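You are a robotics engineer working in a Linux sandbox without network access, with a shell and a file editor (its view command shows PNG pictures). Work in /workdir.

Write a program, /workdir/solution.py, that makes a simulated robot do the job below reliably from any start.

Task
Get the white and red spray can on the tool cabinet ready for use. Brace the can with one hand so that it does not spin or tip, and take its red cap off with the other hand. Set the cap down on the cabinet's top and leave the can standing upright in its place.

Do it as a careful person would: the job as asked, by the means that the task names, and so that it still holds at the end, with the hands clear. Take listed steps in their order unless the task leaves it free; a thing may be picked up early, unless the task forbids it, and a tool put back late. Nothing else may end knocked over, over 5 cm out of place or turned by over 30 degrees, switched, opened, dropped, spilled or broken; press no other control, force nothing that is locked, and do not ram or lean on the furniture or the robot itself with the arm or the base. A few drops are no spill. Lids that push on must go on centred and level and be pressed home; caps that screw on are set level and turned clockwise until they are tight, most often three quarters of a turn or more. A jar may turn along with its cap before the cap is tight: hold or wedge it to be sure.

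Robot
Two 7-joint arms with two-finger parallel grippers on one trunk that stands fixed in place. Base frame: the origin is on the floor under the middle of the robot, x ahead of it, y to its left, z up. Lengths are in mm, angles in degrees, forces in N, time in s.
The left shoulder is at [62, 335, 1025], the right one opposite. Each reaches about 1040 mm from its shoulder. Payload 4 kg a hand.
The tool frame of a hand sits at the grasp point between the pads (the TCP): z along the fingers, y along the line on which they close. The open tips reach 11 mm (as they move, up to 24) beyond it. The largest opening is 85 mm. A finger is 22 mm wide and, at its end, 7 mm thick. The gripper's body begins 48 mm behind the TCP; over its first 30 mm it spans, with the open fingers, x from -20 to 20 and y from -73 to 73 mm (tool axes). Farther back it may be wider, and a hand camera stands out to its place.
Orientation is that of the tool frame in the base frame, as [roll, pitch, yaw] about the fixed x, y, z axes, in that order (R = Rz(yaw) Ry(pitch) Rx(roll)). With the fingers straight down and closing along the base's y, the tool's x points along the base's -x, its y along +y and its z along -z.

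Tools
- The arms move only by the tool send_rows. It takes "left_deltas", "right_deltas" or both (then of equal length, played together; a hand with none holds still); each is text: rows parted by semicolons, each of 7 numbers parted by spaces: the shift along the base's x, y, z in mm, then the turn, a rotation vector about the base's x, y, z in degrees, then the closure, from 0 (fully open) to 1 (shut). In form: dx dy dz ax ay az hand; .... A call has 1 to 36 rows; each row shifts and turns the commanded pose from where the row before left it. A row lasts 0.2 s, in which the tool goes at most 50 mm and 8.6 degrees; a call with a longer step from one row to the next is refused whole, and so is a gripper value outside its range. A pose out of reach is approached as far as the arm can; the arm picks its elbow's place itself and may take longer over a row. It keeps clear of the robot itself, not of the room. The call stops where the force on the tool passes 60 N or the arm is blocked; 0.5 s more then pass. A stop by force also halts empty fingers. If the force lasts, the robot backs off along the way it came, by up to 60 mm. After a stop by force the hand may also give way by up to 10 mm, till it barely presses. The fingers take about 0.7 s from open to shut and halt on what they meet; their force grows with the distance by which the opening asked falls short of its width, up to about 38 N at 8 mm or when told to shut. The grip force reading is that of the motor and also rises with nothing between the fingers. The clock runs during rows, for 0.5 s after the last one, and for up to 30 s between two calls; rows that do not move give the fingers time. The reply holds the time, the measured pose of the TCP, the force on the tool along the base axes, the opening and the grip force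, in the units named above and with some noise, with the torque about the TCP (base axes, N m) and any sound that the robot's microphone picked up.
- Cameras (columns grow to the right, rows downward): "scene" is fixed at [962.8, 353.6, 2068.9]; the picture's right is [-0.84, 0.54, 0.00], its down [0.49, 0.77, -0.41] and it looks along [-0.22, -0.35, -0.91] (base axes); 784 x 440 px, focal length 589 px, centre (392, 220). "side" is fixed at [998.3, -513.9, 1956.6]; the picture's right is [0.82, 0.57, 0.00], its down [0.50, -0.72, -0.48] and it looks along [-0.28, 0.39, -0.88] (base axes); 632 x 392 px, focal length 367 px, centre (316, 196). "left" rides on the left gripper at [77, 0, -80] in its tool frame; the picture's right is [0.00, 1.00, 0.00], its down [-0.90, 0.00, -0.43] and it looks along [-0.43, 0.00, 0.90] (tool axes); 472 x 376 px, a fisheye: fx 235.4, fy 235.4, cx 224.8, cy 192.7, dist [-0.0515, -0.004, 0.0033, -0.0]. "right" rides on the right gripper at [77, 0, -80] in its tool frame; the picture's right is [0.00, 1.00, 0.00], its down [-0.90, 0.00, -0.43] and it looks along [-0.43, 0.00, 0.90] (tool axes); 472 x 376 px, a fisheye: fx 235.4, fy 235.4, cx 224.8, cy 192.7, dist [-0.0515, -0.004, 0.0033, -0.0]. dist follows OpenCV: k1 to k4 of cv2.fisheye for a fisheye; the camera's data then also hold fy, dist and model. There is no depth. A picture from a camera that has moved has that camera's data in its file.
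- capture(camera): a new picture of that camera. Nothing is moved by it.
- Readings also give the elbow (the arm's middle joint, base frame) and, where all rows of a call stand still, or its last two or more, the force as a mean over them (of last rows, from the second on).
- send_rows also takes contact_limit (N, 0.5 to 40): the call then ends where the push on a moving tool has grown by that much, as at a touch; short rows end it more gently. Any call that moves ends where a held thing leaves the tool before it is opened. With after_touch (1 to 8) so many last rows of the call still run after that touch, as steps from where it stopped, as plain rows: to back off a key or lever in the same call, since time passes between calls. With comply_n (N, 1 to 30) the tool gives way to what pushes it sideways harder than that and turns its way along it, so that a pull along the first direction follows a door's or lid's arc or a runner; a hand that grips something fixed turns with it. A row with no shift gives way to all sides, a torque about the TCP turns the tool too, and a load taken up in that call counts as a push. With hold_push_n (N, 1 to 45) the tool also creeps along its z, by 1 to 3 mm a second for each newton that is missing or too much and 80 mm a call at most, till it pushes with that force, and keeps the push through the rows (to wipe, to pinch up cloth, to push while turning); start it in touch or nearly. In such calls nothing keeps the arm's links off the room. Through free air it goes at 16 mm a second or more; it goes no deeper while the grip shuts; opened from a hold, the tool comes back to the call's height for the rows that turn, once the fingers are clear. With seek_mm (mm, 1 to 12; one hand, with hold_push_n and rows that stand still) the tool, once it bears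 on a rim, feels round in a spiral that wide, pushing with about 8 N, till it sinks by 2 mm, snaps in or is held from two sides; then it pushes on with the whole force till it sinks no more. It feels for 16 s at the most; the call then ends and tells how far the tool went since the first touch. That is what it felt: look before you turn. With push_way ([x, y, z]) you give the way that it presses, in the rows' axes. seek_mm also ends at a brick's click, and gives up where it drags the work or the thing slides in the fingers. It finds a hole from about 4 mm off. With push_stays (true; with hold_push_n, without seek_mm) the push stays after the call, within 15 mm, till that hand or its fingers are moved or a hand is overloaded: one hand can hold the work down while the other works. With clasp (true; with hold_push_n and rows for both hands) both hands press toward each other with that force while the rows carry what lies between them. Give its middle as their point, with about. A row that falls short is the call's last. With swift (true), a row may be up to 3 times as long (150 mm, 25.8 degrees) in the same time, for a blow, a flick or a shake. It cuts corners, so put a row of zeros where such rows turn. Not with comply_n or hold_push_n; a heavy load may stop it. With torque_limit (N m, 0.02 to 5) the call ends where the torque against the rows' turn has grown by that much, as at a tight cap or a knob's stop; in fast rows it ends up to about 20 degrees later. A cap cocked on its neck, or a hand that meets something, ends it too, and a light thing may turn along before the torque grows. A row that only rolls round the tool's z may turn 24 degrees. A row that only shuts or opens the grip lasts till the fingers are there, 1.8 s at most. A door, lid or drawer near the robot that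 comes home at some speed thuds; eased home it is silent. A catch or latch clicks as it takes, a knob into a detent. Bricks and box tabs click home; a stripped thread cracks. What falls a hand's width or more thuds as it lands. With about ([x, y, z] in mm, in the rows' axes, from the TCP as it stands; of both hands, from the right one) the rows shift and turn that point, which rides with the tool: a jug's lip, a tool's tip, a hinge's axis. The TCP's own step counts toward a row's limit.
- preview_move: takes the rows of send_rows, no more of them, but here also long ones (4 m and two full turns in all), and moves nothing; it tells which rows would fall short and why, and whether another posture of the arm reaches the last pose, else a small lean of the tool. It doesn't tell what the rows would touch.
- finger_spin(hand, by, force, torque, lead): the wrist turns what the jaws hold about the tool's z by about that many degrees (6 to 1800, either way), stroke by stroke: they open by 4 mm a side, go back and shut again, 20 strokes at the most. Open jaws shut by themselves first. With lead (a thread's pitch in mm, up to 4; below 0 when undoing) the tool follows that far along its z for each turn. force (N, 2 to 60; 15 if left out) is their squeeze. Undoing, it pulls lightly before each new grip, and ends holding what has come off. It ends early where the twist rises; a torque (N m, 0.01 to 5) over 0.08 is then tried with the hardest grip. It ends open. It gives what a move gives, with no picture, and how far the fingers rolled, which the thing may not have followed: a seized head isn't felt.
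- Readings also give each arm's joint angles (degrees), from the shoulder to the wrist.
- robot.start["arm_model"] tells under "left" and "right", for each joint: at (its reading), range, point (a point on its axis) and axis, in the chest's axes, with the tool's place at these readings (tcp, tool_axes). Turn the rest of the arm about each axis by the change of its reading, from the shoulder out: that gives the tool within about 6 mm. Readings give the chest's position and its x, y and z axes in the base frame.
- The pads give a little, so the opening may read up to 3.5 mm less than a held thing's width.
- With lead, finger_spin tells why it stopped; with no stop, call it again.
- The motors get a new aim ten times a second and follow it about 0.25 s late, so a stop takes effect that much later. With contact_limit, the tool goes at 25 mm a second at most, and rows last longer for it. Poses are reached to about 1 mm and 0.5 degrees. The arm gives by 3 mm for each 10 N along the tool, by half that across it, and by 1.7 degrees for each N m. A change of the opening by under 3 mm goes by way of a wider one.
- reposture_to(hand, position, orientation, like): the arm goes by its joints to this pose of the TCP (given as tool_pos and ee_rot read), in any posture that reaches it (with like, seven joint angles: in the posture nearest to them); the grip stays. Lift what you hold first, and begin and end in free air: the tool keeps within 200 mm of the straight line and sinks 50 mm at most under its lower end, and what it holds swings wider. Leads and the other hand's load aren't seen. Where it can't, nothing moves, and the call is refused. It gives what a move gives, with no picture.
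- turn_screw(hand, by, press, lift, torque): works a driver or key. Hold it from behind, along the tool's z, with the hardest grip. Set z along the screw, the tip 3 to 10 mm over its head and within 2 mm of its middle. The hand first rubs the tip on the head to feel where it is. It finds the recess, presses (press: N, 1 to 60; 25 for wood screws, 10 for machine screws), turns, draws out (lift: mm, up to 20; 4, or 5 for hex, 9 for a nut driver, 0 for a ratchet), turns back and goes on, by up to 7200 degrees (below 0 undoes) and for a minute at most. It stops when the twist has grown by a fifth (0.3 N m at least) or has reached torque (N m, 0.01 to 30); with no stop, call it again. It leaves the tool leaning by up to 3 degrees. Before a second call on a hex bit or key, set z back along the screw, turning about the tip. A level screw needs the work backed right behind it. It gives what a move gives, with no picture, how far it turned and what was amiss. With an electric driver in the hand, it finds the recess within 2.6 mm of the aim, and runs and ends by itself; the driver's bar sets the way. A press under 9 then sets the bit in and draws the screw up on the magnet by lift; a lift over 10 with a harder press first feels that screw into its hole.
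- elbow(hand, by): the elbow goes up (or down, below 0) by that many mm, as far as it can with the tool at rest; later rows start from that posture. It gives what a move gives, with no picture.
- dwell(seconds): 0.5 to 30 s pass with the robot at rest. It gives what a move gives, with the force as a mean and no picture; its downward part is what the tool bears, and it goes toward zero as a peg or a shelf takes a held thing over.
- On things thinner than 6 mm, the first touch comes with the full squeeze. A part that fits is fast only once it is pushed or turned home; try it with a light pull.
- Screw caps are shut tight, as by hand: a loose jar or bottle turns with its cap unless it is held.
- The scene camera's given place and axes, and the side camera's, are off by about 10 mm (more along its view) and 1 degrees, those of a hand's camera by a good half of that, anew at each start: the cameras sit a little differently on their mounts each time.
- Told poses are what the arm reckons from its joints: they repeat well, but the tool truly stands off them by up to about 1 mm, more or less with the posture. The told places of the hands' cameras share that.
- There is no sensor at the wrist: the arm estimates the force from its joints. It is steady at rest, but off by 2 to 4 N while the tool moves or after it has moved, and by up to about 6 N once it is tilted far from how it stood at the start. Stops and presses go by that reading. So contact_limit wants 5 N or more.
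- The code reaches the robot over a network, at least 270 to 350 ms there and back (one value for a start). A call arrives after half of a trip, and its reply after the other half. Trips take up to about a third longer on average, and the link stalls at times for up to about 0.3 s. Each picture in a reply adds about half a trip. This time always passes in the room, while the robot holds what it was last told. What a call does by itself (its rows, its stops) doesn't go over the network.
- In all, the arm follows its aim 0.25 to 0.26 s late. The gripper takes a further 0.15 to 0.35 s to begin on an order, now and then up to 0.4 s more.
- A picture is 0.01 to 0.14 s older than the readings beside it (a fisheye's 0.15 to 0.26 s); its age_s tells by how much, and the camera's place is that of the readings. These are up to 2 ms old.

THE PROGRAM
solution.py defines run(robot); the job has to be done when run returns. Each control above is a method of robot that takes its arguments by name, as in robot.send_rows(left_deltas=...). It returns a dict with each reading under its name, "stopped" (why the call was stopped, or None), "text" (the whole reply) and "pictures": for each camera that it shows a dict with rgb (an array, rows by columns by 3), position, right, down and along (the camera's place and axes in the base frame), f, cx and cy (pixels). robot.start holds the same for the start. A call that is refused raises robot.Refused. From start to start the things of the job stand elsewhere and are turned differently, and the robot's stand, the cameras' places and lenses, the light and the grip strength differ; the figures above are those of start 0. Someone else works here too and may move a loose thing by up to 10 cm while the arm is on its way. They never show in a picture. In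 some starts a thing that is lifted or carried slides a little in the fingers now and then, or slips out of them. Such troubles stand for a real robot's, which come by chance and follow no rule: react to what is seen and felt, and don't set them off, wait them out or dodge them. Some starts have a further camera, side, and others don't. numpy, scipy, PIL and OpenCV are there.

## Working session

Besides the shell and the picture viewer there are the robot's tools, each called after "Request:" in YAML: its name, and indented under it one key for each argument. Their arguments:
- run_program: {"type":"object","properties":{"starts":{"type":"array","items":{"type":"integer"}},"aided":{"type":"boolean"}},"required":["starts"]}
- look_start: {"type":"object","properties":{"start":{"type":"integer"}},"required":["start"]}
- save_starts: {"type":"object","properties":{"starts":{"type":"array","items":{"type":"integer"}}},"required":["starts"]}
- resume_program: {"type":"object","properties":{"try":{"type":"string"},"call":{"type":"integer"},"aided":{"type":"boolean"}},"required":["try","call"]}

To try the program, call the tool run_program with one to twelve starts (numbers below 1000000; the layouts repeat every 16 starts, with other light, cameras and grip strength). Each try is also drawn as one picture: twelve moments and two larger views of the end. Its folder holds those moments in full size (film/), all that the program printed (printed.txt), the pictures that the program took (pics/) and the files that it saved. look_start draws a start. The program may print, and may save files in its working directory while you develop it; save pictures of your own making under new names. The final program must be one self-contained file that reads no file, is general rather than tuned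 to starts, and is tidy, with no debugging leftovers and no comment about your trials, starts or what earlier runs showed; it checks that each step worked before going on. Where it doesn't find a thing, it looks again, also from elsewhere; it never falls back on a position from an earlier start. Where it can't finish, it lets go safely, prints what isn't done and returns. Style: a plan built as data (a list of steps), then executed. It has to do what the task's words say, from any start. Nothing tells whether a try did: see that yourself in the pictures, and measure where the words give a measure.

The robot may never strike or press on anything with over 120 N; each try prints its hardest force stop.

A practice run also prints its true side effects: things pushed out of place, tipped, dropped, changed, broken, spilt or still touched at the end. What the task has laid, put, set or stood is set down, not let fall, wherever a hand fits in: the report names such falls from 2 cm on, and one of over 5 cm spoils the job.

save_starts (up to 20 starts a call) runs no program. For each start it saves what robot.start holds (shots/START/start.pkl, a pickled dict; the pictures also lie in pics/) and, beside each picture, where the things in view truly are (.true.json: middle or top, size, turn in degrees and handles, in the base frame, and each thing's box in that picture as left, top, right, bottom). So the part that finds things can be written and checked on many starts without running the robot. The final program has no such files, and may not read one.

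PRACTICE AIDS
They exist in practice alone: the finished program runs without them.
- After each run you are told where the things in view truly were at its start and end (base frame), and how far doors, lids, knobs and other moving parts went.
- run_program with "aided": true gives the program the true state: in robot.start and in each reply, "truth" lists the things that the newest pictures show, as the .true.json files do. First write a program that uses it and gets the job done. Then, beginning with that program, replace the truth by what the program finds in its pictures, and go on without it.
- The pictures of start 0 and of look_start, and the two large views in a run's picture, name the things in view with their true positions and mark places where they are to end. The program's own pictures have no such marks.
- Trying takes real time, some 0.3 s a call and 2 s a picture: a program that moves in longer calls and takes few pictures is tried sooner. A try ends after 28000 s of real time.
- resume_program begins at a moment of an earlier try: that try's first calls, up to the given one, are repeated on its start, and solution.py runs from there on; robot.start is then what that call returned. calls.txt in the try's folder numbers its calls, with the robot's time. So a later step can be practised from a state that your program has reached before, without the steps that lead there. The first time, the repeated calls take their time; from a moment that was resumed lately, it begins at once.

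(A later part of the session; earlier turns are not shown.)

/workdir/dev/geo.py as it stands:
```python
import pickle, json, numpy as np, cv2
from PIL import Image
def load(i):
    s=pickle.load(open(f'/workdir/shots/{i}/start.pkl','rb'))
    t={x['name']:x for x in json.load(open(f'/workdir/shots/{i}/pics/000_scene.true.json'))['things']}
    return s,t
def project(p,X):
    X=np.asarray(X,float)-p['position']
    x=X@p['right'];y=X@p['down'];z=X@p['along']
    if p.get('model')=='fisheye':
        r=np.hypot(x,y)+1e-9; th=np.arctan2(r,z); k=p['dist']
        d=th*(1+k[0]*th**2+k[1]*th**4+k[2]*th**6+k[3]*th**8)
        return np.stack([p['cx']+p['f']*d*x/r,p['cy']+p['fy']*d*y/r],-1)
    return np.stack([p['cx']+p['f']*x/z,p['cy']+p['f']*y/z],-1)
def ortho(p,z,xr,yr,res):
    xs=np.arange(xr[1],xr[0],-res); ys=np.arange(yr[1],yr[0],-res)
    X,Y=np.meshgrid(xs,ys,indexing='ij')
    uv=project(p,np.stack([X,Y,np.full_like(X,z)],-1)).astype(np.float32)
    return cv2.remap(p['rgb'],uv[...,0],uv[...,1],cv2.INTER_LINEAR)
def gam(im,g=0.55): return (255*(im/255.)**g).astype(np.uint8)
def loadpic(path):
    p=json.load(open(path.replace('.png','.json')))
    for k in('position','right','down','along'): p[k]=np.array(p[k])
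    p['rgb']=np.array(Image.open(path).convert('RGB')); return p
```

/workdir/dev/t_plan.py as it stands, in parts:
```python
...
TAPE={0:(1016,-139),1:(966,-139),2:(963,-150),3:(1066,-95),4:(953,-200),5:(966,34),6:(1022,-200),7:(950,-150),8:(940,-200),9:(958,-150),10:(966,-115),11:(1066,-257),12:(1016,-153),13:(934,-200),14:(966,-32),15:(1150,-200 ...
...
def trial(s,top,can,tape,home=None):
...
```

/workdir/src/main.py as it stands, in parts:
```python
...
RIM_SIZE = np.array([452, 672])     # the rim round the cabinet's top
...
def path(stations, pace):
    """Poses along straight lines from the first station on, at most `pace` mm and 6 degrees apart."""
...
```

```bash
cd /workdir && f(){ sed 's/ q \[.*el \[[^]]*\]//; s/Sighting(centre=array//; s/np.float64//g' | cut -c1-190; }; sed -n '/^lower/,$p' runs/013_start50/log.txt | f | grep -v -e capture -e '^sight' -e man_look -e reposture | head -60; echo ======; sed -n '/^check_hold/,$p' runs/013_start51/log.txt | f | grep -e TRUTH -e est -e STOP -e heard -e '^[a-z]' | grep -v -e '^sight' -e man_look | head -50
```

```text
lower left
   #30 send_rows left t=73.2 [ 918.1  230.8 1160.7] F [-0.6, 1.1, -0.4] w 64.8 29.2  
      TRUTH lid [ 923.  234. 1159.] tilt 68 yaw -64.0
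   #31 send_rows left t=75.5 [ 918.   230.8 1045.2] F [-0.3, 1.2, -1.4] w 64.8 28.9  
      TRUTH lid [ 923.  234. 1043.] tilt 68 yaw -64.0
   #32 send_rows left t=77.2 [ 918.1  230.8 1045.7] F [-0.6, 0.4, -1.6] w 85.2 0.1  
      TRUTH lid [919.  40. 993.] tilt 90 yaw 112.0
open right
   #33 send_rows right t=79.1 [ 855.3  108.2 1052.2] F [2.0, 0.2, -1.6] w 85.2 0.0  
      TRUTH lid [928.  16. 993.] tilt 90 yaw -68.0
withdraw right
   #34 send_rows right t=81.7 [ 814.8   38.7 1052. ] F [-0.6, -0.8, -1.1] w 85.2 0.1  
   #35 send_rows right t=85.4 [ 591.4 -141.3 1270.6] F [0.8, -0.5, -1.6] w 85.2 0.2  
open left
withdraw left
   #36 send_rows left t=89.7 [ 917.7  230.8 1164.4] F [1.2, 1.0, -2.2] w 85.2 0.1  
   #37 send_rows left t=92.8 [ 638.7  206.8 1269.4] F [-0.1, 0.6, -2.9] w 85.2 0.0  
      find_cap ([915.8,  10.4, 925.2]), axis=array([0.9, 0.4, 0. ]), share=(1.0))
   #41 send_rows left t=99.6 [ 627.7  184.9 1270.1] F [1.8, 1.9, -2.3] w 85.2 0.1  
      find_cap ([925.1,  16.4, 992.8]), axis=array([-0.9, -0.4,  0. ]), share=(0.7307692307692307))
   #43 send_rows left t=104.8 [ 627.2  185.3 1269.6] F [0.6, -0.4, -1.6] w 85.2 0.0  
      find_cap ([932. ,  15.7, 988.9]), axis=array([0.9, 0.3, 0. ]), share=(1.0))
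   #45 send_rows left t=108.6 [ 627.4  185.  1269.9] F [-1.0, -0.1, -2.0] w 85.2 0.0  
      find_cap ([925.6,  17. , 992.8]), axis=array([-0.9, -0.4,  0. ]), share=(0.8244274809160306))
   #47 send_rows right t=112.3 [ 622.1 -179.8 1270.5] F [1.1, -0.2, -0.2] w 85.2 0.1  
      find_cap ([925.1,  14.9, 994.9]), axis=array([0.9, 0.4, 0. ]), share=(1.0))
   #49 send_rows right t=117.4 [ 622.4 -180.2 1270.2] F [0.9, 2.7, 0.5] w 85.2 0.0  
      find_cap ([925.5,  14.7, 994.5]), axis=array([0.9, 0.4, 0. ]), share=(0.9690721649484536))
   #51 send_rows right t=121.1 [ 622.2 -179.8 1270.4] F [0.2, 0.0, -0.7] w 85.2 0.0  
      find_cap ([924.3,  15.6, 996.1]), axis=array([0., 0., 1.]), share=(0.9090909090909091))
draw_map
   est [926.5  16.2 993.4] doubt 1.4 ERR [-1.5  0.2  0.4]
   top [904.7  64.3 961.6] TOPERR [-12.3  -5.7   1.6] clutter [array([ 951.8, -151.1,  961.6]), array([ 953.8, -148.2,  961.6]), array([ 997.7, -173.6,  961.6])] cams [-2.   1.8 -5.4 -0.5 -1
reach Grasp(hand='right', heading=24, pitch=35, height=36, short=0) (50, 170) False
   #53 send_rows right t=125.4 [ 880.9   -4.1 1167.3] F [0.6, -0.6, -1.0] w 85.2 0.1  
reach Grasp(hand='right', heading=24, pitch=35, height=36, short=0) (50, 70) False
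   #54 send_rows right t=127.3 [ 880.7   -3.8 1066.9] F [1.4, 1.4, 0.5] w 85.2 0.0  
watch right
      find_cap ([926.4,  14.9, 992.9]), axis=array([-0.9, -0.4,  0. ]), share=(0.8617021276595744))
   est [926.2  15.9 993.5] doubt 1.3 ERR [-1.8 -0.1  0.5]
reach Grasp(hand='right', heading=24, pitch=35, height=36, short=0) (0, 0) False
   #56 send_rows right t=133.5 [926.4  15.8 997.5] F [1.1, -0.5, -1.2] w 85.2 0.0  
close right
   #57 send_rows right t=135.3 [926.3  15.8 997.3] F [1.3, 1.4, -1.2] w 66.5 34.2  
      TRUTH lid [929.  16. 993.] tilt 90 yaw -65.0
lift Grasp(hand='right', heading=24, pitch=35, height=36, short=0)
   #58 send_rows right t=137.2 [ 926.1   15.6 1022.6] F [0.3, -0.1, -1.3] w 66.5 34.3  
      TRUTH lid [ 928.   16. 1018.] tilt 90 yaw -65.0
check_hold right
      TRUTH lid [ 929.   16. 1018.] tilt 90 yaw -65.0
      find_cap None
   hold Grasp(hand='right', heading=24, pitch=35, height=36, short=0)
carry right
   #60 send_rows right t=139.8 [ 885.9  -24.7 1022.2] F [-0.9, 0.0, -2.0] w 66.5 34.8  
      TRUTH lid [ 888.  -24. 1018.] tilt 90 yaw -65.0
lower right
   #61 send_rows right t=145.3 [886.5 -24.9 997.5] F [0.2, -0.4, -0.2] w 66.5 34.2 STOP stopped in row 23 (right hand): the force on the tool changed by as much as was asked; the commanded p
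      TRUTH lid [889. -24. 993.] tilt 90 yaw -65.0
open right
   #62 send_rows right t=147.0 [886.6 -24.9 997.4] F [1.7, 0.1, -1.4] w 85.2 0.1  
======
check_hold left
      TRUTH lid [ 913.  204. 1147.] tilt 0 yaw -162.0
      TRUTH lid [ 913.  203. 1114.] tilt 0 yaw -161.0
open right
withdraw right
open left
withdraw left
draw_map
   est [ 909.6  202.4 1117.8] doubt 1.7 ERR [-3.4 -0.6  3.8]
reach Grasp(hand='right', heading=24, pitch=1, height=69, short=4) (130, 100)
watch right
   est [ 910.   202.3 1117.5] doubt 1.6 ERR [-3.  -0.7  3.5]
reach Grasp(hand='right', heading=24, pitch=1, height=69, short=4) (80, 0)
watch right
   est [ 910.1  202.4 1117.5] doubt 1.5 ERR [-2.9 -0.6  3.5]
reach Grasp(hand='right', heading=24, pitch=1, height=69, short=4) (0, 0)
watch left
   est [ 910.1  202.4 1117.5] doubt 1.5 ERR [-2.9 -0.6  3.5]
close right
reach Grasp(hand='left', heading=-6, pitch=40, height=158, short=0) (50, 70)
watch left
   est [ 911.2  201.1 1117.4] doubt 1.7 ERR [-1.8 -1.9  3.4]
reach Grasp(hand='left', heading=-6, pitch=40, height=158, short=0) (0, 0)
close left
      TRUTH pene [ 913.  202. 1041.] tilt 0 yaw -162.0
      TRUTH lid [ 913.  202. 1114.] tilt 0 yaw -162.0
pull Grasp(hand='left', heading=-6, pitch=40, height=158, short=0)
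      TRUTH pene [ 913.  203. 1041.] tilt 0 yaw -162.0
      TRUTH lid [ 913.  201. 1159.] tilt 0 yaw -162.0
open right
      TRUTH lid [ 913.  200. 1158.] tilt 0 yaw -162.0
withdraw right
      TRUTH lid [ 913.  201. 1158.] tilt 0 yaw -162.0
check_hold left
      TRUTH lid [ 912.  199. 1168.] tilt 0 yaw -162.0
carry left
      TRUTH lid [ 871.   58. 1168.] tilt 0 yaw -162.0
lower left
      TRUTH lid [ 871.   58. 1054.] tilt 0 yaw -162.0
      TRUTH lid [863.  59. 983.] tilt 0 yaw -153.0
   #69 send_rows left t=155.3 [ 866.8   57.4 1008.4] F [2.2, -0.6, 3.5] w 64.4 21.7 STOP stopped in row 7 (left hand): the force on the tool changed by as much as was asked; the commanded po
open left
withdraw left
inspect
```

View /workdir/runs/013_start50/film.png

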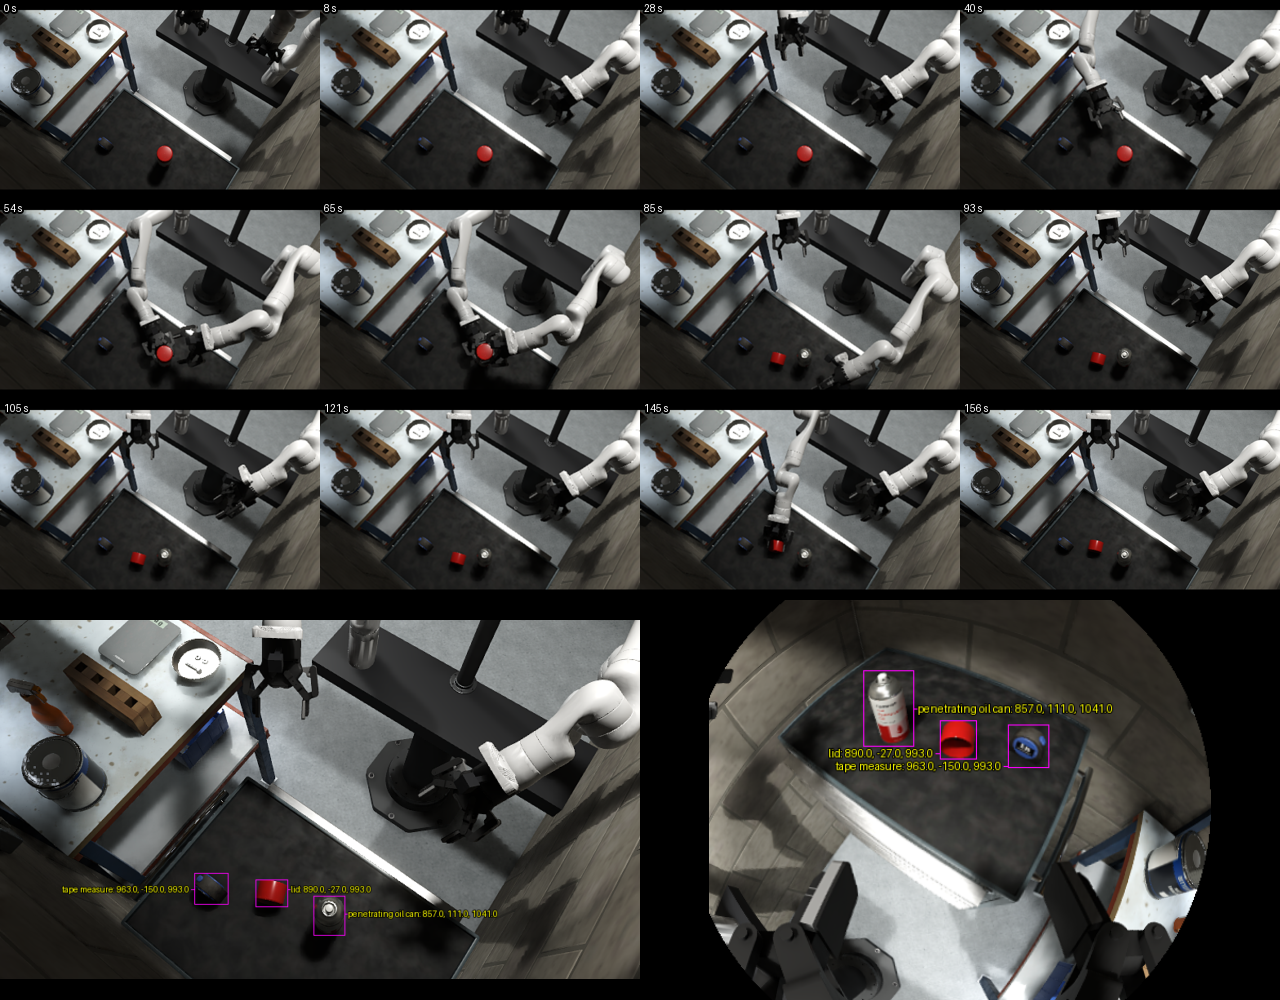

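```bash
cd /workdir && f(){ sed 's/ q \[.*el \[[^]]*\]//; s/Sighting(centre=array//; s/np.float64//g' | cut -c1-330; }; tail -36 runs/013_start51/log.txt | f; ls runs/013_start51/ runs/013_start51/film
```

```text
pull Grasp(hand='left', heading=-6, pitch=40, height=158, short=0)
   #60 send_rows left t=133.9 [ 910.5  200.2 1167.6] F [3.3, -1.9, 0.1] w 66.0 24.1  
      TRUTH pene [ 913.  203. 1041.] tilt 0 yaw -162.0
      TRUTH lid [ 913.  201. 1159.] tilt 0 yaw -162.0
open right
   #61 send_rows right t=135.7 [ 906.7  201.  1033.1] F [4.4, -0.8, 3.1] w 85.2 0.0  
      TRUTH lid [ 913.  200. 1158.] tilt 0 yaw -162.0
withdraw right
   #62 send_rows right t=138.1 [ 833.5  167.4 1032.6] F [1.5, -0.3, 2.5] w 85.2 0.0  
      TRUTH lid [ 913.  201. 1158.] tilt 0 yaw -162.0
   #63 send_rows right t=142.4 [ 588.7 -140.1 1269.3] F [0.7, -0.2, -0.5] w 85.2 0.1  
check_hold left
   #64 capture left
      find_cap ([ 913.8,  198.1, 1152.4]), axis=array([0., 0., 1.]), share=(0.8723404255319149))
   #65 send_rows left t=144.4 [ 909.5  199.2 1177.2] F [-0.1, -0.3, -0.1] w 66.0 23.8  
      TRUTH lid [ 912.  199. 1168.] tilt 0 yaw -162.0
   hold Grasp(hand='left', heading=-6, pitch=40, height=28.0, short=0)
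carry left
   #66 send_rows left t=147.2 [ 868.5   57.7 1177.1] F [2.5, -0.6, 1.6] w 66.0 23.9  
      TRUTH lid [ 871.   58. 1168.] tilt 0 yaw -162.0
lower left
   #67 send_rows left t=149.6 [ 868.1   57.8 1063.3] F [2.1, -1.3, 3.2] w 66.0 24.5  
      TRUTH lid [ 871.   58. 1054.] tilt 0 yaw -162.0
   #68 send_rows left t=153.2 [ 867.1   57.4 1008.3] F [1.0, -0.2, 4.5] w 64.4 22.1  
      TRUTH lid [863.  59. 983.] tilt 0 yaw -153.0
   #69 send_rows left t=155.3 [ 866.8   57.4 1008.4] F [2.2, -0.6, 3.5] w 64.4 21.7 STOP stopped in row 7 (left hand): the force on the tool changed by as much as was asked; the commanded pose now lies on the row's line, as far along as the tool got ["stopped in row 7 (left hand): the force on the tool changed by as much as was 
open left
   #70 send_rows left t=156.9 [ 866.9   57.4 1008.3] F [1.7, -0.5, 1.6] w 85.2 0.1  
withdraw left
   #71 send_rows left t=160.3 [ 869.    58.9 1167.3] F [2.0, -2.2, 1.1] w 85.2 0.0  
   #72 send_rows left t=163.3 [ 656.1  254.8 1269.3] F [3.1, 0.7, -0.3] w 85.2 0.0  
inspect
   #73 capture left
   #74 capture right
      find_cap ([868. ,  54.3, 975.6]), axis=array([0., 0., 1.]), share=(0.9393939393939394))
      find_cap ([865.1,  61.1, 981. ]), axis=array([0., 0., 1.]), share=(0.979381443298969))
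runs/013_start51/:
calls.txt
film
film.png
log.txt
pics
printed.txt
solution.py

runs/013_start51/film:
00_0s.png
01_8s.png
02_27s.png
03_42s.png
04_57s.png
05_71s.png
06_85s.png
07_97s.png
08_110s.png
09_128s.png
10_153s.png
11_164s.png
```

```bash
cd /workdir && cat dev/t_plan.py; cat /tmp/t_grid.py; nproc
```

```text
import sys,time; sys.path.insert(0,'/workdir/dev'); sys.path.insert(0,'/workdir/src')
from geo import load
from main import *
np.set_printoptions(precision=0,suppress=True,linewidth=200)
TAPE={0:(1016,-139),1:(966,-139),2:(963,-150),3:(1066,-95),4:(953,-200),5:(966,34),6:(1022,-200),7:(950,-150),8:(940,-200),9:(958,-150),10:(966,-115),11:(1066,-257),12:(1016,-153),13:(934,-200),14:(966,-32),15:(1150,-200)}
def setup(s,top,can,clutter):
    arms={h:Arm(s,h) for h in HANDS}; L={h:arms[h].lookout(can) for h in HANDS}; J={h:arms[h].elbow_up(L[h]) for h in HANDS}
    return arms,J,Planner(arms,L,top,can,clutter)
def trial(s,top,can,tape,home=None):
    arms,J,P=setup(s,top,can,[tape]); t0=time.time()
    g=P.uncapping(J)
    if not g:
        if home is not None: return 'NO2','' 
        for place in P.nearer_places():
            if P.shifting(J,place): return trial(s,top,place,tape,can)
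        return 'NOGRASP',''
    b,k,room=g; t1=time.time()
    j=P.follow(P.approach(P.approach(J,b,BRACE_WAY),k,CAP_WAY),k.hand,[k.pose(can,up=LIFT)],0)
    txt=f'{b.hand[0]} {b.heading} h{b.height} | {k.heading} p{k.pitch} gap {gap_between_hands(abs(k.heading-b.heading),b.height,k.pitch):.0f} reach {arms[b.hand].spare_reach(b.pose(can)):.0f} {arms[k.hand].spare_reach(k.pose(can,0,LIFT)):.0f} room {room}'
    P2=P if home is None else setup(s,top,can,[tape,*np.linspace(can,home,4)[1:]])[2]
    pl=P2.place(P.unbrace(j,b) if room else j,loose_cap(k)) or P2.place(P.unbrace(j,b),loose_cap(k))
    if not pl: return 'NOPLACE',txt
    if home is not None:
        arms={h:Arm(s,h) for h in HANDS}; L={h:arms[h].lookout(pl.foot) for h in HANDS}; J={h:arms[h].elbow_up(L[h]) for h in HANDS}
        if not Planner(arms,L,top,can,[tape,pl.foot]).shifting(J,home): return 'NOBACK',txt
        return 'shift',txt
    return 'ok',txt+f' spot {(pl.foot-can)[:2]} edge {P.margin(pl.foot):.0f} turn {pl.grasp.heading-k.heading} t {t1-t0:.1f}'
if __name__=='__main__':
  for i in range(16):
    s,t=load(i); top=np.array(t['tool cabinet top']['top']); can=np.array(t['penetrating oil can']['centre']); can[2]=960
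    print(i,can[:2],*trial(s,top,can,np.r_[TAPE[i],960.]))
import sys; sys.path.insert(0,'/workdir/dev')
from t_plan import *
s,t=load(0)
for mx,my,tape in((917,20,(1016,-139)),(867,70,(966,34))):
    top=np.array([mx,my,960.]); print('top',top)
    for x in range(1040,mx-190,-35):
        line=''
        for y in range(my+290,my-300,-36):
            if np.hypot(x-tape[0],y-tape[1])<80: line+='  t  '; continue
            r,txt=trial(s,top,np.array([x,y,960.]),np.r_[tape,960.])
            line+= (txt[0]+txt.split('gap ')[1].split()[0].rjust(2)+('*' if int(txt.split(' p')[1][:2])>40 else ' ')+' ') if r=='ok' else r[2:6].ljust(5)
        print(x,line,flush=True)
2
```

```bash
cd /workdir && cat > dev/t_mc.py <<'E'
import sys; sys.path.insert(0,'/workdir/dev')
from t_plan import *
from collections import Counter
rng=np.random.default_rng(int(sys.argv[1])); C=Counter(); t00=time.time()
while time.time()-t00<float(sys.argv[2]):
    i=rng.integers(16); s,t=load(int(i)+16*int(rng.integers(4))); top=np.array(t['tool cabinet top']['top'],float); can=np.array(t['penetrating oil can']['centre'],float); can[2]=960
    a=rng.uniform(0,6.283); can[:2]+=rng.uniform(30,100)*np.array([np.cos(a),np.sin(a)]); tape=np.r_[TAPE[i],960.]
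    if (np.abs(can-top)[:2]>RIM_SIZE/2-40).any() or np.linalg.norm(can-tape)<80: continue
    e=np.r_[rng.normal(-4,5),rng.normal(-2,6),0]; t0=time.time()
    r,txt=trial(s,top+e,can,tape); C[r]+=1
    if r!='ok' or time.time()-t0>8: print(i,top,can,tape,r,txt,'%.0fs'%(time.time()-t0),flush=True)
print(C)
E
(OMP_NUM_THREADS=1 python3 dev/t_mc.py 1 400 > /tmp/mc1.txt 2>&1 &) ; OMP_NUM_THREADS=1 python3 dev/t_mc.py 2 400 > /tmp/mc2.txt 2>&1; sleep 25; cat /tmp/mc1.txt /tmp/mc2.txt; python3 dev/t_plan.py | cut -c1-130
```

```text
5 [867.  70. 960.] [962. 141. 960.] [966.  34. 960.] shift r 18 h69 | -12 p40 gap 13 reach 43 13 room True 1s
5 [867.  70. 960.] [1012.  201.  960.] [966.  34. 960.] shift r 24 h69 | -6 p40 gap 13 reach 27 13 room True 1s
5 [867.  70. 960.] [953. 120. 960.] [966.  34. 960.] shift r 51 h92 | -51 p30 gap 24 reach 92 35 room False 2s
5 [867.  70. 960.] [910.  97. 960.] [966.  34. 960.] shift r 57 h92 | -48 p35 gap 24 reach 83 27 room False 1s
3 [967.  70. 960.] [962. 193. 960.] [1066.  -95.  960.] shift r 54 h69 | -42 p30 gap 21 reach 13 18 room True 1s
0 [917.  20. 960.] [948.  71. 960.] [1016. -139.  960.] shift r 60 h92 | -42 p30 gap 24 reach 39 26 room False 1s
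3 [967.  70. 960.] [944. 215. 960.] [1066.  -95.  960.] shift r 21 h69 | -6 p45 gap 19 reach 37 17 room True 1s
0 [917.  20. 960.] [947.  -2. 960.] [1016. -139.  960.] shift r 63 h69 | -36 p30 gap 24 reach 38 24 room False 1s
0 [917.  20. 960.] [943. -25. 960.] [1016. -139.  960.] shift r 66 h69 | -33 p30 gap 24 reach 29 25 room False 1s
5 [867.  70. 960.] [975. 158. 960.] [966.  34. 960.] shift r 54 h92 | -48 p30 gap 24 reach 50 24 room True 1s
0 [917.  20. 960.] [948.  18. 960.] [1016. -139.  960.] shift r 63 h69 | -36 p30 gap 24 reach 36 29 room False 1s
5 [867.  70. 960.] [967. 155. 960.] [966.  34. 960.] shift r 54 h92 | -48 p30 gap 24 reach 59 32 room True 1s
11 [967.  20. 960.] [ 933. -259.  960.] [1066. -257.  960.] shift l -51 h69 | 45 p30 gap 21 reach 24 26 room True 1s
0 [917.  20. 960.] [953. -11. 960.] [1016. -139.  960.] shift r 63 h69 | -36 p30 gap 24 reach 32 16 room False 1s
3 [967.  70. 960.] [899. 300. 960.] [1066.  -95.  960.] shift r 33 h69 | 3 p50 gap 23 reach 31 33 room False 1s
5 [867.  70. 960.] [957. 118. 960.] [966.  34. 960.] NOBACK r 51 h92 | -51 p30 gap 24 reach 89 32 room False 3s
5 [867.  70. 960.] [939. 120. 960.] [966.  34. 960.] shift r 54 h92 | -48 p30 gap 24 reach 59 22 room True 1s
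3 [967.  70. 960.] [964. 118. 960.] [1066.  -95.  960.] shift r 57 h69 | -39 p30 gap 21 reach 26 24 room False 1s
5 [867.  70. 960.] [976. 143. 960.] [966.  34. 960.] shift r 54 h92 | -48 p30 gap 24 reach 54 23 room True 1s
0 [917.  20. 960.] [985. -27. 960.] [1016. -139.  960.] shift r 66 h69 | -33 p30 gap 24 reach 27 23 room False 1s
0 [917.  20. 960.] [943. -26. 960.] [1016. -139.  960.] shift r 66 h69 | -33 p30 gap 24 reach 29 25 room False 1s
0 [917.  20. 960.] [956. -21. 960.] [1016. -139.  960.] shift r 63 h69 | -36 p30 gap 24 reach 31 11 room False 1s
5 [867.  70. 960.] [972. 202. 960.] [966.  34. 960.] shift r 24 h69 | -6 p40 gap 13 reach 27 13 room True 1s
5 [867.  70. 960.] [1013.  154.  960.] [966.  34. 960.] shift r 54 h92 | -48 p30 gap 24 reach 53 27 room True 2s
3 [967.  70. 960.] [964. 281. 960.] [1066.  -95.  960.] shift r 30 h69 | 3 p45 gap 19 reach 23 37 room True 2s
5 [867.  70. 960.] [1022.  130.  960.] [966.  34. 960.] NOGRASP  3s
5 [867.  70. 960.] [1000.  161.  960.] [966.  34. 960.] shift r 21 h69 | -9 p40 gap 13 reach 57 18 room True 2s
3 [967.  70. 960.] [988. 154. 960.] [1066.  -95.  960.] shift r 57 h69 | -42 p30 gap 24 reach 31 32 room True 2s
0 [917.  20. 960.] [991.  57. 960.] [1016. -139.  960.] shift r 63 h92 | -39 p30 gap 24 reach 26 27 room False 2s
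5 [867.  70. 960.] [943. 248. 960.] [966.  34. 960.] shift r 27 h69 | -3 p45 gap 19 reach 25 19 room False 1s
0 [917.  20. 960.] [952. -17. 960.] [1016. -139.  960.] shift r 63 h69 | -36 p30 gap 24 reach 34 16 room False 1s
5 [867.  70. 960.] [993. 171. 960.] [966.  34. 960.] shift r 54 h69 | -42 p30 gap 21 reach 30 27 room True 2s
5 [867.  70. 960.] [910. 101. 960.] [966.  34. 960.] shift r 54 h92 | -48 p30 gap 24 reach 92 47 room False 1s
0 [917.  20. 960.] [956.  25. 960.] [1016. -139.  960.] shift r 63 h69 | -36 p30 gap 24 reach 26 23 room False 1s
3 [967.  70. 960.] [981. 213. 960.] [1066.  -95.  960.] shift r 21 h69 | -6 p45 gap 19 reach 40 18 room True 1s
3 [967.  70. 960.] [912. 297. 960.] [1066.  -95.  960.] shift r 30 h69 | 0 p50 gap 23 reach 20 22 room True 1s
0 [917.  20. 960.] [981.  64. 960.] [1016. -139.  960.] shift r 57 h69 | -36 p30 gap 17 reach 21 8 room True 1s
3 [967.  70. 960.] [1002.  234.  960.] [1066.  -95.  960.] shift r 30 h69 | 0 p40 gap 13 reach 22 28 room True 2s
3 [967.  70. 960.] [917. 281. 960.] [1066.  -95.  960.] shift r 30 h69 | 0 p50 gap 23 reach 28 17 room True 1s
0 [917.  20. 960.] [1009.   70.  960.] [1016. -139.  960.] shift r 60 h69 | -36 p30 gap 21 reach 20 20 room True 2s
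3 [967.  70. 960.] [975. 213. 960.] [1066.  -95.  960.] shift r 21 h69 | -6 p45 gap 19 reach 45 24 room True 1s
5 [867.  70. 960.] [938. 225. 960.] [966.  34. 960.] shift r 21 h69 | -6 p45 gap 19 reach 35 21 room True 1s
5 [867.  70. 960.] [1004.  115.  960.] [966.  34. 960.] NOGRASP  3s
3 [967.  70. 960.] [908. 268. 960.] [1066.  -95.  960.] shift r 27 h69 | -3 p50 gap 23 reach 39 25 room True 1s
3 [967.  70. 960.] [906. 279. 960.] [1066.  -95.  960.] shift r 27 h69 | -3 p50 gap 23 reach 34 29 room True 1s
3 [967.  70. 960.] [907. 294. 960.] [1066.  -95.  960.] shift r 30 h69 | 0 p50 gap 23 reach 26 27 room True 1s
3 [967.  70. 960.] [978. 246. 960.] [1066.  -95.  960.] shift r 24 h69 | -3 p45 gap 19 reach 26 24 room True 2s
0 [917.  20. 960.] [946. -24. 960.] [1016. -139.  960.] shift r 66 h69 | -33 p30 gap 24 reach 26 23 room False 1s
5 [867.  70. 960.] [971. 214. 960.] [966.  34. 960.] shift r 27 h69 | -3 p40 gap 13 reach 23 16 room True 1s
5 [867.  70. 960.] [997. 146. 960.] [966.  34. 960.] shift r 57 h92 | -42 p30 gap 20 reach 23 23 room True 2s
5 [867.  70. 960.] [983. 129. 960.] [966.  34. 960.] shift r 60 h92 | -42 p30 gap 24 reach 31 35 room True 2s
5 [867.  70. 960.] [952. 231. 960.] [966.  34. 960.] shift r 27 h69 | -3 p45 gap 19 reach 29 9 room False 1s
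5 [867.  70. 960.] [967. 131. 960.] [966.  34. 960.] shift r 48 h69 | -51 p30 gap 24 reach 84 23 room True 2s
5 [867.  70. 960.] [919. 108. 960.] [966.  34. 960.] shift r 51 h92 | -51 p30 gap 24 reach 90 29 room False 1s
5 [867.  70. 960.] [1008.  114.  960.] [966.  34. 960.] NOGRASP  3s
0 [917.  20. 960.] [994.   1. 960.] [1016. -139.  960.] shift r 63 h69 | -36 p30 gap 24 reach 31 19 room False 2s
3 [967.  70. 960.] [979. 220. 960.] [1066.  -95.  960.] shift r 21 h69 | -6 p45 gap 19 reach 38 20 room True 2s
3 [967.  70. 960.] [982. 247. 960.] [1066.  -95.  960.] shift r 30 h69 | 0 p45 gap 19 reach 30 19 room True 2s
5 [867.  70. 960.] [959. 245. 960.] [966.  34. 960.] shift r 30 h69 | 0 p40 gap 13 reach 18 29 room True 1s
5 [867.  70. 960.] [1013.  182.  960.] [966.  34. 960.] shift r 57 h69 | -42 p35 gap 23 reach 34 24 room True 2s
0 [917.  20. 960.] [964.  70. 960.] [1016. -139.  960.] shift r 60 h69 | -39 p30 gap 24 reach 25 18 room True 1s
3 [967.  70. 960.] [924. 298. 960.] [1066.  -95.  960.] shift r 42 h69 | 12 p45 gap 19 reach 15 31 room True 1s
5 [867.  70. 960.] [1003.  165.  960.] [966.  34. 960.] shift r 18 h69 | -12 p40 gap 13 reach 47 16 room True 1s
0 [917.  20. 960.] [947. -29. 960.] [1016. -139.  960.] shift r 66 h69 | -33 p30 gap 24 reach 25 20 room False 1s
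5 [867.  70. 960.] [993. 163. 960.] [966.  34. 960.] shift r 51 h69 | -45 p30 gap 21 reach 40 18 room True 2s
3 [967.  70. 960.] [966. 193. 960.] [1066.  -95.  960.] shift r 54 h69 | -39 p30 gap 17 reach 10 24 room True 1s
5 [867.  70. 960.] [1019.  178.  960.] [966.  34. 960.] shift r 57 h92 | -45 p30 gap 24 reach 30 31 room True 2s
0 [917.  20. 960.] [971.  25. 960.] [1016. -139.  960.] shift r 60 h69 | -36 p30 gap 21 reach 25 10 room False 1s
3 [967.  70. 960.] [990. 184. 960.] [1066.  -95.  960.] shift r 57 h69 | -42 p30 gap 24 reach 19 30 room True 2s
3 [967.  70. 960.] [917. 295. 960.] [1066.  -95.  960.] shift r 30 h69 | 0 p50 gap 23 reach 18 18 room True 1s
3 [967.  70. 960.] [955. 216. 960.] [1066.  -95.  960.] shift r 21 h69 | -6 p45 gap 19 reach 28 7 room True 1s
5 [867.  70. 960.] [990. 192. 960.] [966.  34. 960.] shift r 54 h69 | -42 p30 gap 21 reach 25 28 room True 2s
3 [967.  70. 960.] [974. 254. 960.] [1066.  -95.  960.] shift r 27 h69 | 0 p45 gap 19 reach 29 27 room True 1s
5 [867.  70. 960.] [990. 231. 960.] [966.  34. 960.] shift r 24 h69 | -6 p45 gap 19 reach 27 11 room True 1s
0 [917.  20. 960.] [955.  13. 960.] [1016. -139.  960.] shift r 63 h69 | -36 p30 gap 24 reach 29 21 room False 1s
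3 [967.  70. 960.] [975. 246. 960.] [1066.  -95.  960.] shift r 24 h69 | -3 p45 gap 19 reach 29 27 room True 1s
0 [917.  20. 960.] [969. 100. 960.] [1016. -139.  960.] shift r 57 h69 | -39 p30 gap 21 reach 25 17 room True 1s
0 [917.  20. 960.] [962. 102. 960.] [1016. -139.  960.] shift r 60 h69 | -39 p30 gap 24 reach 20 24 room True 1s
3 [967.  70. 960.] [978. 169. 960.] [1066.  -95.  960.] shift r 57 h69 | -42 p30 gap 24 reach 35 41 room True 2s
0 [917.  20. 960.] [987. -18. 960.] [1016. -139.  960.] shift r 66 h69 | -33 p30 gap 24 reach 25 24 room False 2s
5 [867.  70. 960.] [1019.  170.  960.] [966.  34. 960.] shift r 54 h69 | -45 p30 gap 24 reach 43 30 room True 2s
0 [917.  20. 960.] [936. -14. 960.] [1016. -139.  960.] shift r 63 h92 | -39 p30 gap 24 reach 50 26 room False 1s
0 [917.  20. 960.] [1001.   95.  960.] [1016. -139.  960.] shift r 60 h69 | -39 p30 gap 24 reach 23 24 room True 2s
5 [867.  70. 960.] [984. 155. 960.] [966.  34. 960.] shift r 57 h92 | -45 p30 gap 24 reach 33 27 room True 2s
3 [967.  70. 960.] [995. 219. 960.] [1066.  -95.  960.] shift r 24 h69 | -6 p45 gap 19 reach 31 7 room True 2s
0 [917.  20. 960.] [970. -17. 960.] [1016. -139.  960.] shift r 60 h69 | -36 p30 gap 21 reach 30 1 room False 1s
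3 [967.  70. 960.] [969. 251. 960.] [1066.  -95.  960.] shift r 27 h69 | 0 p45 gap 19 reach 35 31 room True 1s
3 [967.  70. 960.] [937. 290. 960.] [1066.  -95.  960.] shift r 30 h69 | 3 p45 gap 19 reach 7 27 room True 1s
2 [917.  70. 960.] [948. 133. 960.] [ 963. -150.  960.] shift r 60 h92 | -42 p30 gap 24 reach 25 32 room True 1s
11 [967.  20. 960.] [ 934. -236.  960.] [1066. -257.  960.] shift l -54 h69 | 45 p30 gap 24 reach 20 30 room True 1s
3 [967.  70. 960.] [950. 259. 960.] [1066.  -95.  960.] shift r 27 h69 | -3 p45 gap 19 reach 13 15 room True 1s
Counter({'ok': 664, 'shift': 87, 'NOGRASP': 3, 'NOBACK': 1})
3 [967.  70. 960.] [989. 186. 960.] [1066.  -95.  960.] shift r 57 h69 | -42 p30 gap 24 reach 19 31 room True 1s
3 [967.  70. 960.] [986. 240. 960.] [1066.  -95.  960.] shift r 24 h69 | -3 p45 gap 19 reach 25 16 room True 1s
0 [917.  20. 960.] [960.  35. 960.] [1016. -139.  960.] shift r 63 h69 | -36 p30 gap 24 reach 21 21 room False 1s
5 [867.  70. 960.] [969. 178. 960.] [966.  34. 960.] shift r 21 h69 | -9 p40 gap 13 reach 40 14 room True 1s
3 [967.  70. 960.] [916. 269. 960.] [1066.  -95.  960.] shift r 27 h69 | -3 p50 gap 23 reach 33 18 room True 1s
10 [867.  20. 960.] [883. 309. 960.] [ 966. -115.  960.] shift r 33 h69 | 3 p50 gap 23 reach 51 39 room False 1s
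5 [867.  70. 960.] [950. 248. 960.] [966.  34. 960.] shift r 30 h69 | 0 p45 gap 19 reach 22 11 room True 1s
3 [967.  70. 960.] [897. 287. 960.] [1066.  -95.  960.] shift r 33 h69 | 3 p50 gap 23 reach 42 35 room True 1s
5 [867.  70. 960.] [955. 133. 960.] [966.  34. 960.] shift r 57 h92 | -42 p30 gap 20 reach 29 24 room True 1s
5 [867.  70. 960.] [996. 135. 960.] [966.  34. 960.] shift r 57 h92 | -42 p30 gap 20 reach 27 23 room True 1s
0 [917.  20. 960.] [934.  11. 960.] [1016. -139.  960.] shift r 60 h92 | -42 p30 gap 24 reach 63 28 room False 1s
0 [917.  20. 960.] [992. 107. 960.] [1016. -139.  960.] shift r 60 h92 | -42 p30 gap 24 reach 28 25 room True 1s
0 [917.  20. 960.] [1002.   70.  960.] [1016. -139.  960.] shift r 60 h69 | -39 p30 gap 24 reach 27 20 room True 1s
0 [917.  20. 960.] [956. 138. 960.] [1016. -139.  960.] shift r 57 h69 | -39 p30 gap 21 reach 28 31 room True 1s
5 [867.  70. 960.] [984. 238. 960.] [966.  34. 960.] shift r 27 h69 | -3 p45 gap 19 reach 31 17 room False 2s
10 [867.  20. 960.] [904. 276. 960.] [ 966. -115.  960.] shift r 30 h69 | 0 p50 gap 23 reach 42 29 room False 1s
0 [917.  20. 960.] [952.  70. 960.] [1016. -139.  960.] shift r 60 h69 | -39 p30 gap 24 reach 37 29 room False 1s
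3 [967.  70. 960.] [936. 271. 960.] [1066.  -95.  960.] shift r 30 h69 | 3 p45 gap 19 reach 19 25 room True 1s
0 [917.  20. 960.] [947.  20. 960.] [1016. -139.  960.] shift r 63 h92 | -39 p30 gap 24 reach 35 24 room False 1s
0 [917.  20. 960.] [966.  76. 960.] [1016. -139.  960.] shift r 60 h69 | -39 p30 gap 24 reach 21 17 room True 1s
0 [917.  20. 960.] [974.  -5. 960.] [1016. -139.  960.] shift r 60 h69 | -36 p30 gap 21 reach 26 0 room False 1s
0 [917.  20. 960.] [981. 101. 960.] [1016. -139.  960.] shift r 57 h69 | -36 p30 gap 17 reach 13 13 room True 1s
5 [867.  70. 960.] [963. 124. 960.] [966.  34. 960.] shift r 48 h69 | -51 p30 gap 24 reach 90 26 room True 1s
3 [967.  70. 960.] [967. 246. 960.] [1066.  -95.  960.] shift r 27 h69 | -3 p40 gap 13 reach 19 17 room True 1s
11 [967.  20. 960.] [ 929. -252.  960.] [1066. -257.  960.] shift l -54 h69 | 45 p30 gap 24 reach 25 31 room True 1s
3 [967.  70. 960.] [1002.  187.  960.] [1066.  -95.  960.] shift r 54 h69 | -42 p30 gap 21 reach 16 19 room True 1s
5 [867.  70. 960.] [1026.  147.  960.] [966.  34. 960.] shift r 57 h92 | -45 p30 gap 24 reach 34 24 room True 2s
11 [967.  20. 960.] [ 963. -222.  960.] [1066. -257.  960.] shift l -24 h69 | 6 p40 gap 13 reach 23 27 room True 1s
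0 [917.  20. 960.] [948.  32. 960.] [1016. -139.  960.] shift r 63 h92 | -39 p30 gap 24 reach 33 26 room False 1s
3 [967.  70. 960.] [944. 257. 960.] [1066.  -95.  960.] shift r 30 h69 | 0 p45 gap 19 reach 23 19 room True 1s
3 [967.  70. 960.] [934. 245. 960.] [1066.  -95.  960.] shift r 24 h69 | -3 p45 gap 19 reach 30 27 room True 1s
0 [917.  20. 960.] [964.  12. 960.] [1016. -139.  960.] shift r 63 h69 | -36 p30 gap 24 reach 20 13 room False 1s
3 [967.  70. 960.] [962. 244. 960.] [1066.  -95.  960.] shift r 30 h69 | 0 p40 gap 13 reach 16 28 room True 1s
0 [917.  20. 960.] [961.  66. 960.] [1016. -139.  960.] shift r 60 h69 | -39 p30 gap 24 reach 29 20 room False 1s
0 [917.  20. 960.] [958.   5. 960.] [1016. -139.  960.] shift r 63 h69 | -36 p30 gap 24 reach 26 16 room False 1s
0 [917.  20. 960.] [971. 124. 960.] [1016. -139.  960.] shift r 57 h69 | -39 p30 gap 21 reach 17 17 room True 1s
3 [967.  70. 960.] [959. 172. 960.] [1066.  -95.  960.] shift r 54 h69 | -42 p30 gap 21 reach 24 22 room True 1s
0 [917.  20. 960.] [953.  -5. 960.] [1016. -139.  960.] shift r 63 h69 | -36 p30 gap 24 reach 32 19 room False 1s
0 [917.  20. 960.] [961.  85. 960.] [1016. -139.  960.] shift r 60 h69 | -39 p30 gap 24 reach 25 23 room True 1s
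5 [867.  70. 960.] [1007.  138.  960.] [966.  34. 960.] shift r 54 h92 | -48 p30 gap 24 reach 65 32 room True 2s
5 [867.  70. 960.] [1009.  137.  960.] [966.  34. 960.] NOGRASP  3s
0 [917.  20. 960.] [974.  78. 960.] [1016. -139.  960.] shift r 57 h69 | -39 p30 gap 21 reach 26 11 room True 1s
0 [917.  20. 960.] [983.   5. 960.] [1016. -139.  960.] shift r 66 h92 | -36 p30 gap 24 reach 27 29 room False 1s
0 [917.  20. 960.] [941. -29. 960.] [1016. -139.  960.] shift r 66 h69 | -33 p30 gap 24 reach 31 26 room False 1s
3 [967.  70. 960.] [969. 139. 960.] [1066.  -95.  960.] shift r 57 h69 | -39 p30 gap 21 reach 16 21 room True 1s
3 [967.  70. 960.] [956. 216. 960.] [1066.  -95.  960.] shift r 27 h69 | -3 p40 gap 13 reach 35 30 room True 1s
5 [867.  70. 960.] [1026.  184.  960.] [966.  34. 960.] shift r 54 h69 | -42 p30 gap 21 reach 31 32 room True 2s
0 [917.  20. 960.] [941.  16. 960.] [1016. -139.  960.] shift r 63 h92 | -39 p30 gap 24 reach 42 29 room False 1s
11 [967.  20. 960.] [ 964. -215.  960.] [1066. -257.  960.] shift l -24 h69 | 6 p40 gap 13 reach 27 25 room True 1s
5 [867.  70. 960.] [912.  99. 960.] [966.  34. 960.] shift r 54 h92 | -48 p30 gap 24 reach 91 45 room False 1s
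5 [867.  70. 960.] [975. 125. 960.] [966.  34. 960.] shift r 48 h69 | -48 p30 gap 21 reach 79 26 room True 2s
5 [867.  70. 960.] [989. 138. 960.] [966.  34. 960.] shift r 60 h92 | -42 p30 gap 24 reach 23 30 room False 2s
0 [917.  20. 960.] [959.  68. 960.] [1016. -139.  960.] shift r 60 h69 | -39 p30 gap 24 reach 30 22 room False 1s
11 [967.  20. 960.] [ 952. -229.  960.] [1066. -257.  960.] shift l -24 h69 | 6 p45 gap 19 reach 27 10 room True 1s
0 [917.  20. 960.] [974.  35. 960.] [1016. -139.  960.] shift r 60 h69 | -36 p30 gap 21 reach 21 10 room False 1s
3 [967.  70. 960.] [985. 248. 960.] [1066.  -95.  960.] shift r 30 h69 | 0 p45 gap 19 reach 27 18 room True 1s
0 [917.  20. 960.] [971. -15. 960.] [1016. -139.  960.] shift r 60 h69 | -36 p30 gap 21 reach 29 0 room False 1s
5 [867.  70. 960.] [957. 131. 960.] [966.  34. 960.] shift r 21 h69 | -9 p40 gap 13 reach 57 15 room True 1s
11 [967.  20. 960.] [ 960. -211.  960.] [1066. -257.  960.] shift l -51 h69 | 42 p30 gap 17 reach 16 20 room True 1s
5 [867.  70. 960.] [1001.  206.  960.] [966.  34. 960.] shift r 24 h69 | -6 p40 gap 13 reach 34 24 room True 1s
5 [867.  70. 960.] [966. 176. 960.] [966.  34. 960.] shift r 21 h69 | -9 p40 gap 13 reach 43 15 room True 1s
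3 [967.  70. 960.] [956. 172. 960.] [1066.  -95.  960.] shift r 54 h69 | -42 p30 gap 21 reach 27 26 room True 1s
0 [917.  20. 960.] [958.  62. 960.] [1016. -139.  960.] shift r 60 h69 | -39 p30 gap 24 reach 32 22 room True 1s
5 [867.  70. 960.] [988. 124. 960.] [966.  34. 960.] NOGRASP  4s
0 [917.  20. 960.] [988.  76. 960.] [1016. -139.  960.] shift r 60 h92 | -42 p30 gap 24 reach 38 26 room True 2s
3 [967.  70. 960.] [931. 243. 960.] [1066.  -95.  960.] shift r 24 h69 | -3 p45 gap 19 reach 34 30 room True 1s
0 [917.  20. 960.] [995. -13. 960.] [1016. -139.  960.] shift r 63 h69 | -36 p30 gap 24 reach 30 14 room False 2s
5 [867.  70. 960.] [966. 188. 960.] [966.  34. 960.] shift r 21 h69 | -9 p40 gap 13 reach 36 18 room True 1s
3 [967.  70. 960.] [897. 299. 960.] [1066.  -95.  960.] shift r 33 h69 | 3 p50 gap 23 reach 34 36 room False 1s
5 [867.  70. 960.] [994. 135. 960.] [966.  34. 960.] shift r 60 h92 | -42 p30 gap 24 reach 19 26 room True 2s
0 [917.  20. 960.] [963. -11. 960.] [1016. -139.  960.] shift r 63 h69 | -33 p30 gap 21 reach 23 11 room False 1s
5 [867.  70. 960.] [1003.  158.  960.] [966.  34. 960.] shift r 21 h69 | -9 p40 gap 13 reach 56 15 room True 2s
3 [967.  70. 960.] [951. 213. 960.] [1066.  -95.  960.] shift r 21 h69 | -6 p45 gap 19 reach 33 9 room True 1s
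5 [867.  70. 960.] [1010.  170.  960.] [966.  34. 960.] shift r 57 h92 | -45 p30 gap 24 reach 41 39 room True 2s
0 [917.  20. 960.] [974.  68. 960.] [1016. -139.  960.] shift r 60 h69 | -36 p30 gap 21 reach 15 15 room True 1s
0 [917.  20. 960.] [957.  54. 960.] [1016. -139.  960.] shift r 60 h69 | -39 p30 gap 24 reach 35 22 room False 1s
0 [917.  20. 960.] [949. -22. 960.] [1016. -139.  960.] shift r 66 h69 | -33 p30 gap 24 reach 23 20 room False 1s
5 [867.  70. 960.] [961. 251. 960.] [966.  34. 960.] shift r 30 h69 | 0 p40 gap 13 reach 22 19 room True 1s
5 [867.  70. 960.] [1023.  134.  960.] [966.  34. 960.] NOGRASP  3s
3 [967.  70. 960.] [928. 243. 960.] [1066.  -95.  960.] shift r 24 h69 | -3 p45 gap 19 reach 36 32 room True 1s
5 [867.  70. 960.] [958. 199. 960.] [966.  34. 960.] shift r 51 h69 | -42 p30 gap 17 reach 22 20 room True 1s
5 [867.  70. 960.] [1022.  184.  960.] [966.  34. 960.] shift r 57 h69 | -42 p30 gap 24 reach 26 37 room True 2s
3 [967.  70. 960.] [1006.  189.  960.] [1066.  -95.  960.] shift r 51 h69 | -42 p30 gap 17 reach 19 15 room True 1s
0 [917.  20. 960.] [1009.    8.  960.] [1016. -139.  960.] shift r 60 h69 | -36 p30 gap 21 reach 29 7 room False 1s
Counter({'ok': 695, 'shift': 81, 'NOGRASP': 3})
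0 [920.  46.] ok r 57 h69 | -36 p30 gap 17 reach 26 5 room False spot [-40. 140.] edge 170 turn 15 t 0.4
1 [780. 206.] ok r 78 h92 | -27 p35 gap 24 reach 30 138 room True spot [  40. -160.] edge 179 turn 0 t 0.8
2 [857. 112.] ok r 60 h92 | -45 p35 gap 24 reach 60 29 room False spot [ -0. 140.] edge 154 turn 0 t 0.2
3 [913. 202.] ok r 24 h69 | -6 p40 gap 13 reach 26 15 room True spot [ -40. -140.] edge 132 turn 0 t 0.3
4 [767. 255.] ok r 27 h69 | -3 p50 gap 23 reach 107 83 room True spot [  40. -140.] edge 116 turn 0 t 0.3
5 [934. 157.] ok r 15 h69 | -21 p35 gap 8 reach 21 8 room True spot [-120.  -80.] edge 173 turn 0 t 0.3
6 [ 811. -113.] ok l -60 h92 | 45 p35 gap 24 reach 105 70 room True spot [ 40. 160.] edge 110 turn -15 t 0.4
7 [688. 216.] ok r 81 h92 | -24 p35 gap 24 reach 98 218 room False spot [200. -20.] edge 160 turn -15 t 0.3
8 [812.  52.] ok r 57 h92 | -48 p35 gap 24 reach 130 55 room False spot [ 80. 120.] edge 184 turn 15 t 0.3
9 [ 751. -160.] ok l -63 h92 | 42 p35 gap 24 reach 135 133 room True spot [100. 160.] edge 160 turn -15 t 0.4
10 [805. 280.] ok r 30 h69 | 0 p50 gap 23 reach 67 54 room True spot [  20. -140.] edge 184 turn 0 t 0.3
11 [ 864. -214.] ok l -57 h69 | 42 p35 gap 23 reach 31 33 room True spot [ 40. 160.] edge 163 turn -15 t 0.3
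12 [754. -14.] ok r 51 h92 | -54 p35 gap 24 reach 222 79 room False spot [120.  80.] edge 183 turn 15 t 0.3
13 [766. -38.] ok l -54 h92 | 51 p35 gap 24 reach 189 85 room False spot [  20. -140.] edge 138 turn 0 t 0.3
14 [799.  21.] ok r 54 h92 | -51 p35 gap 24 reach 160 55 room False spot [ 40. 140.] edge 195 turn 0 t 0.3
15 [798. 155.] ok r 69 h92 | -36 p35 gap 24 reach 69 106 room False spot [140.  80.] edge 121 turn 15 t 0.3
```

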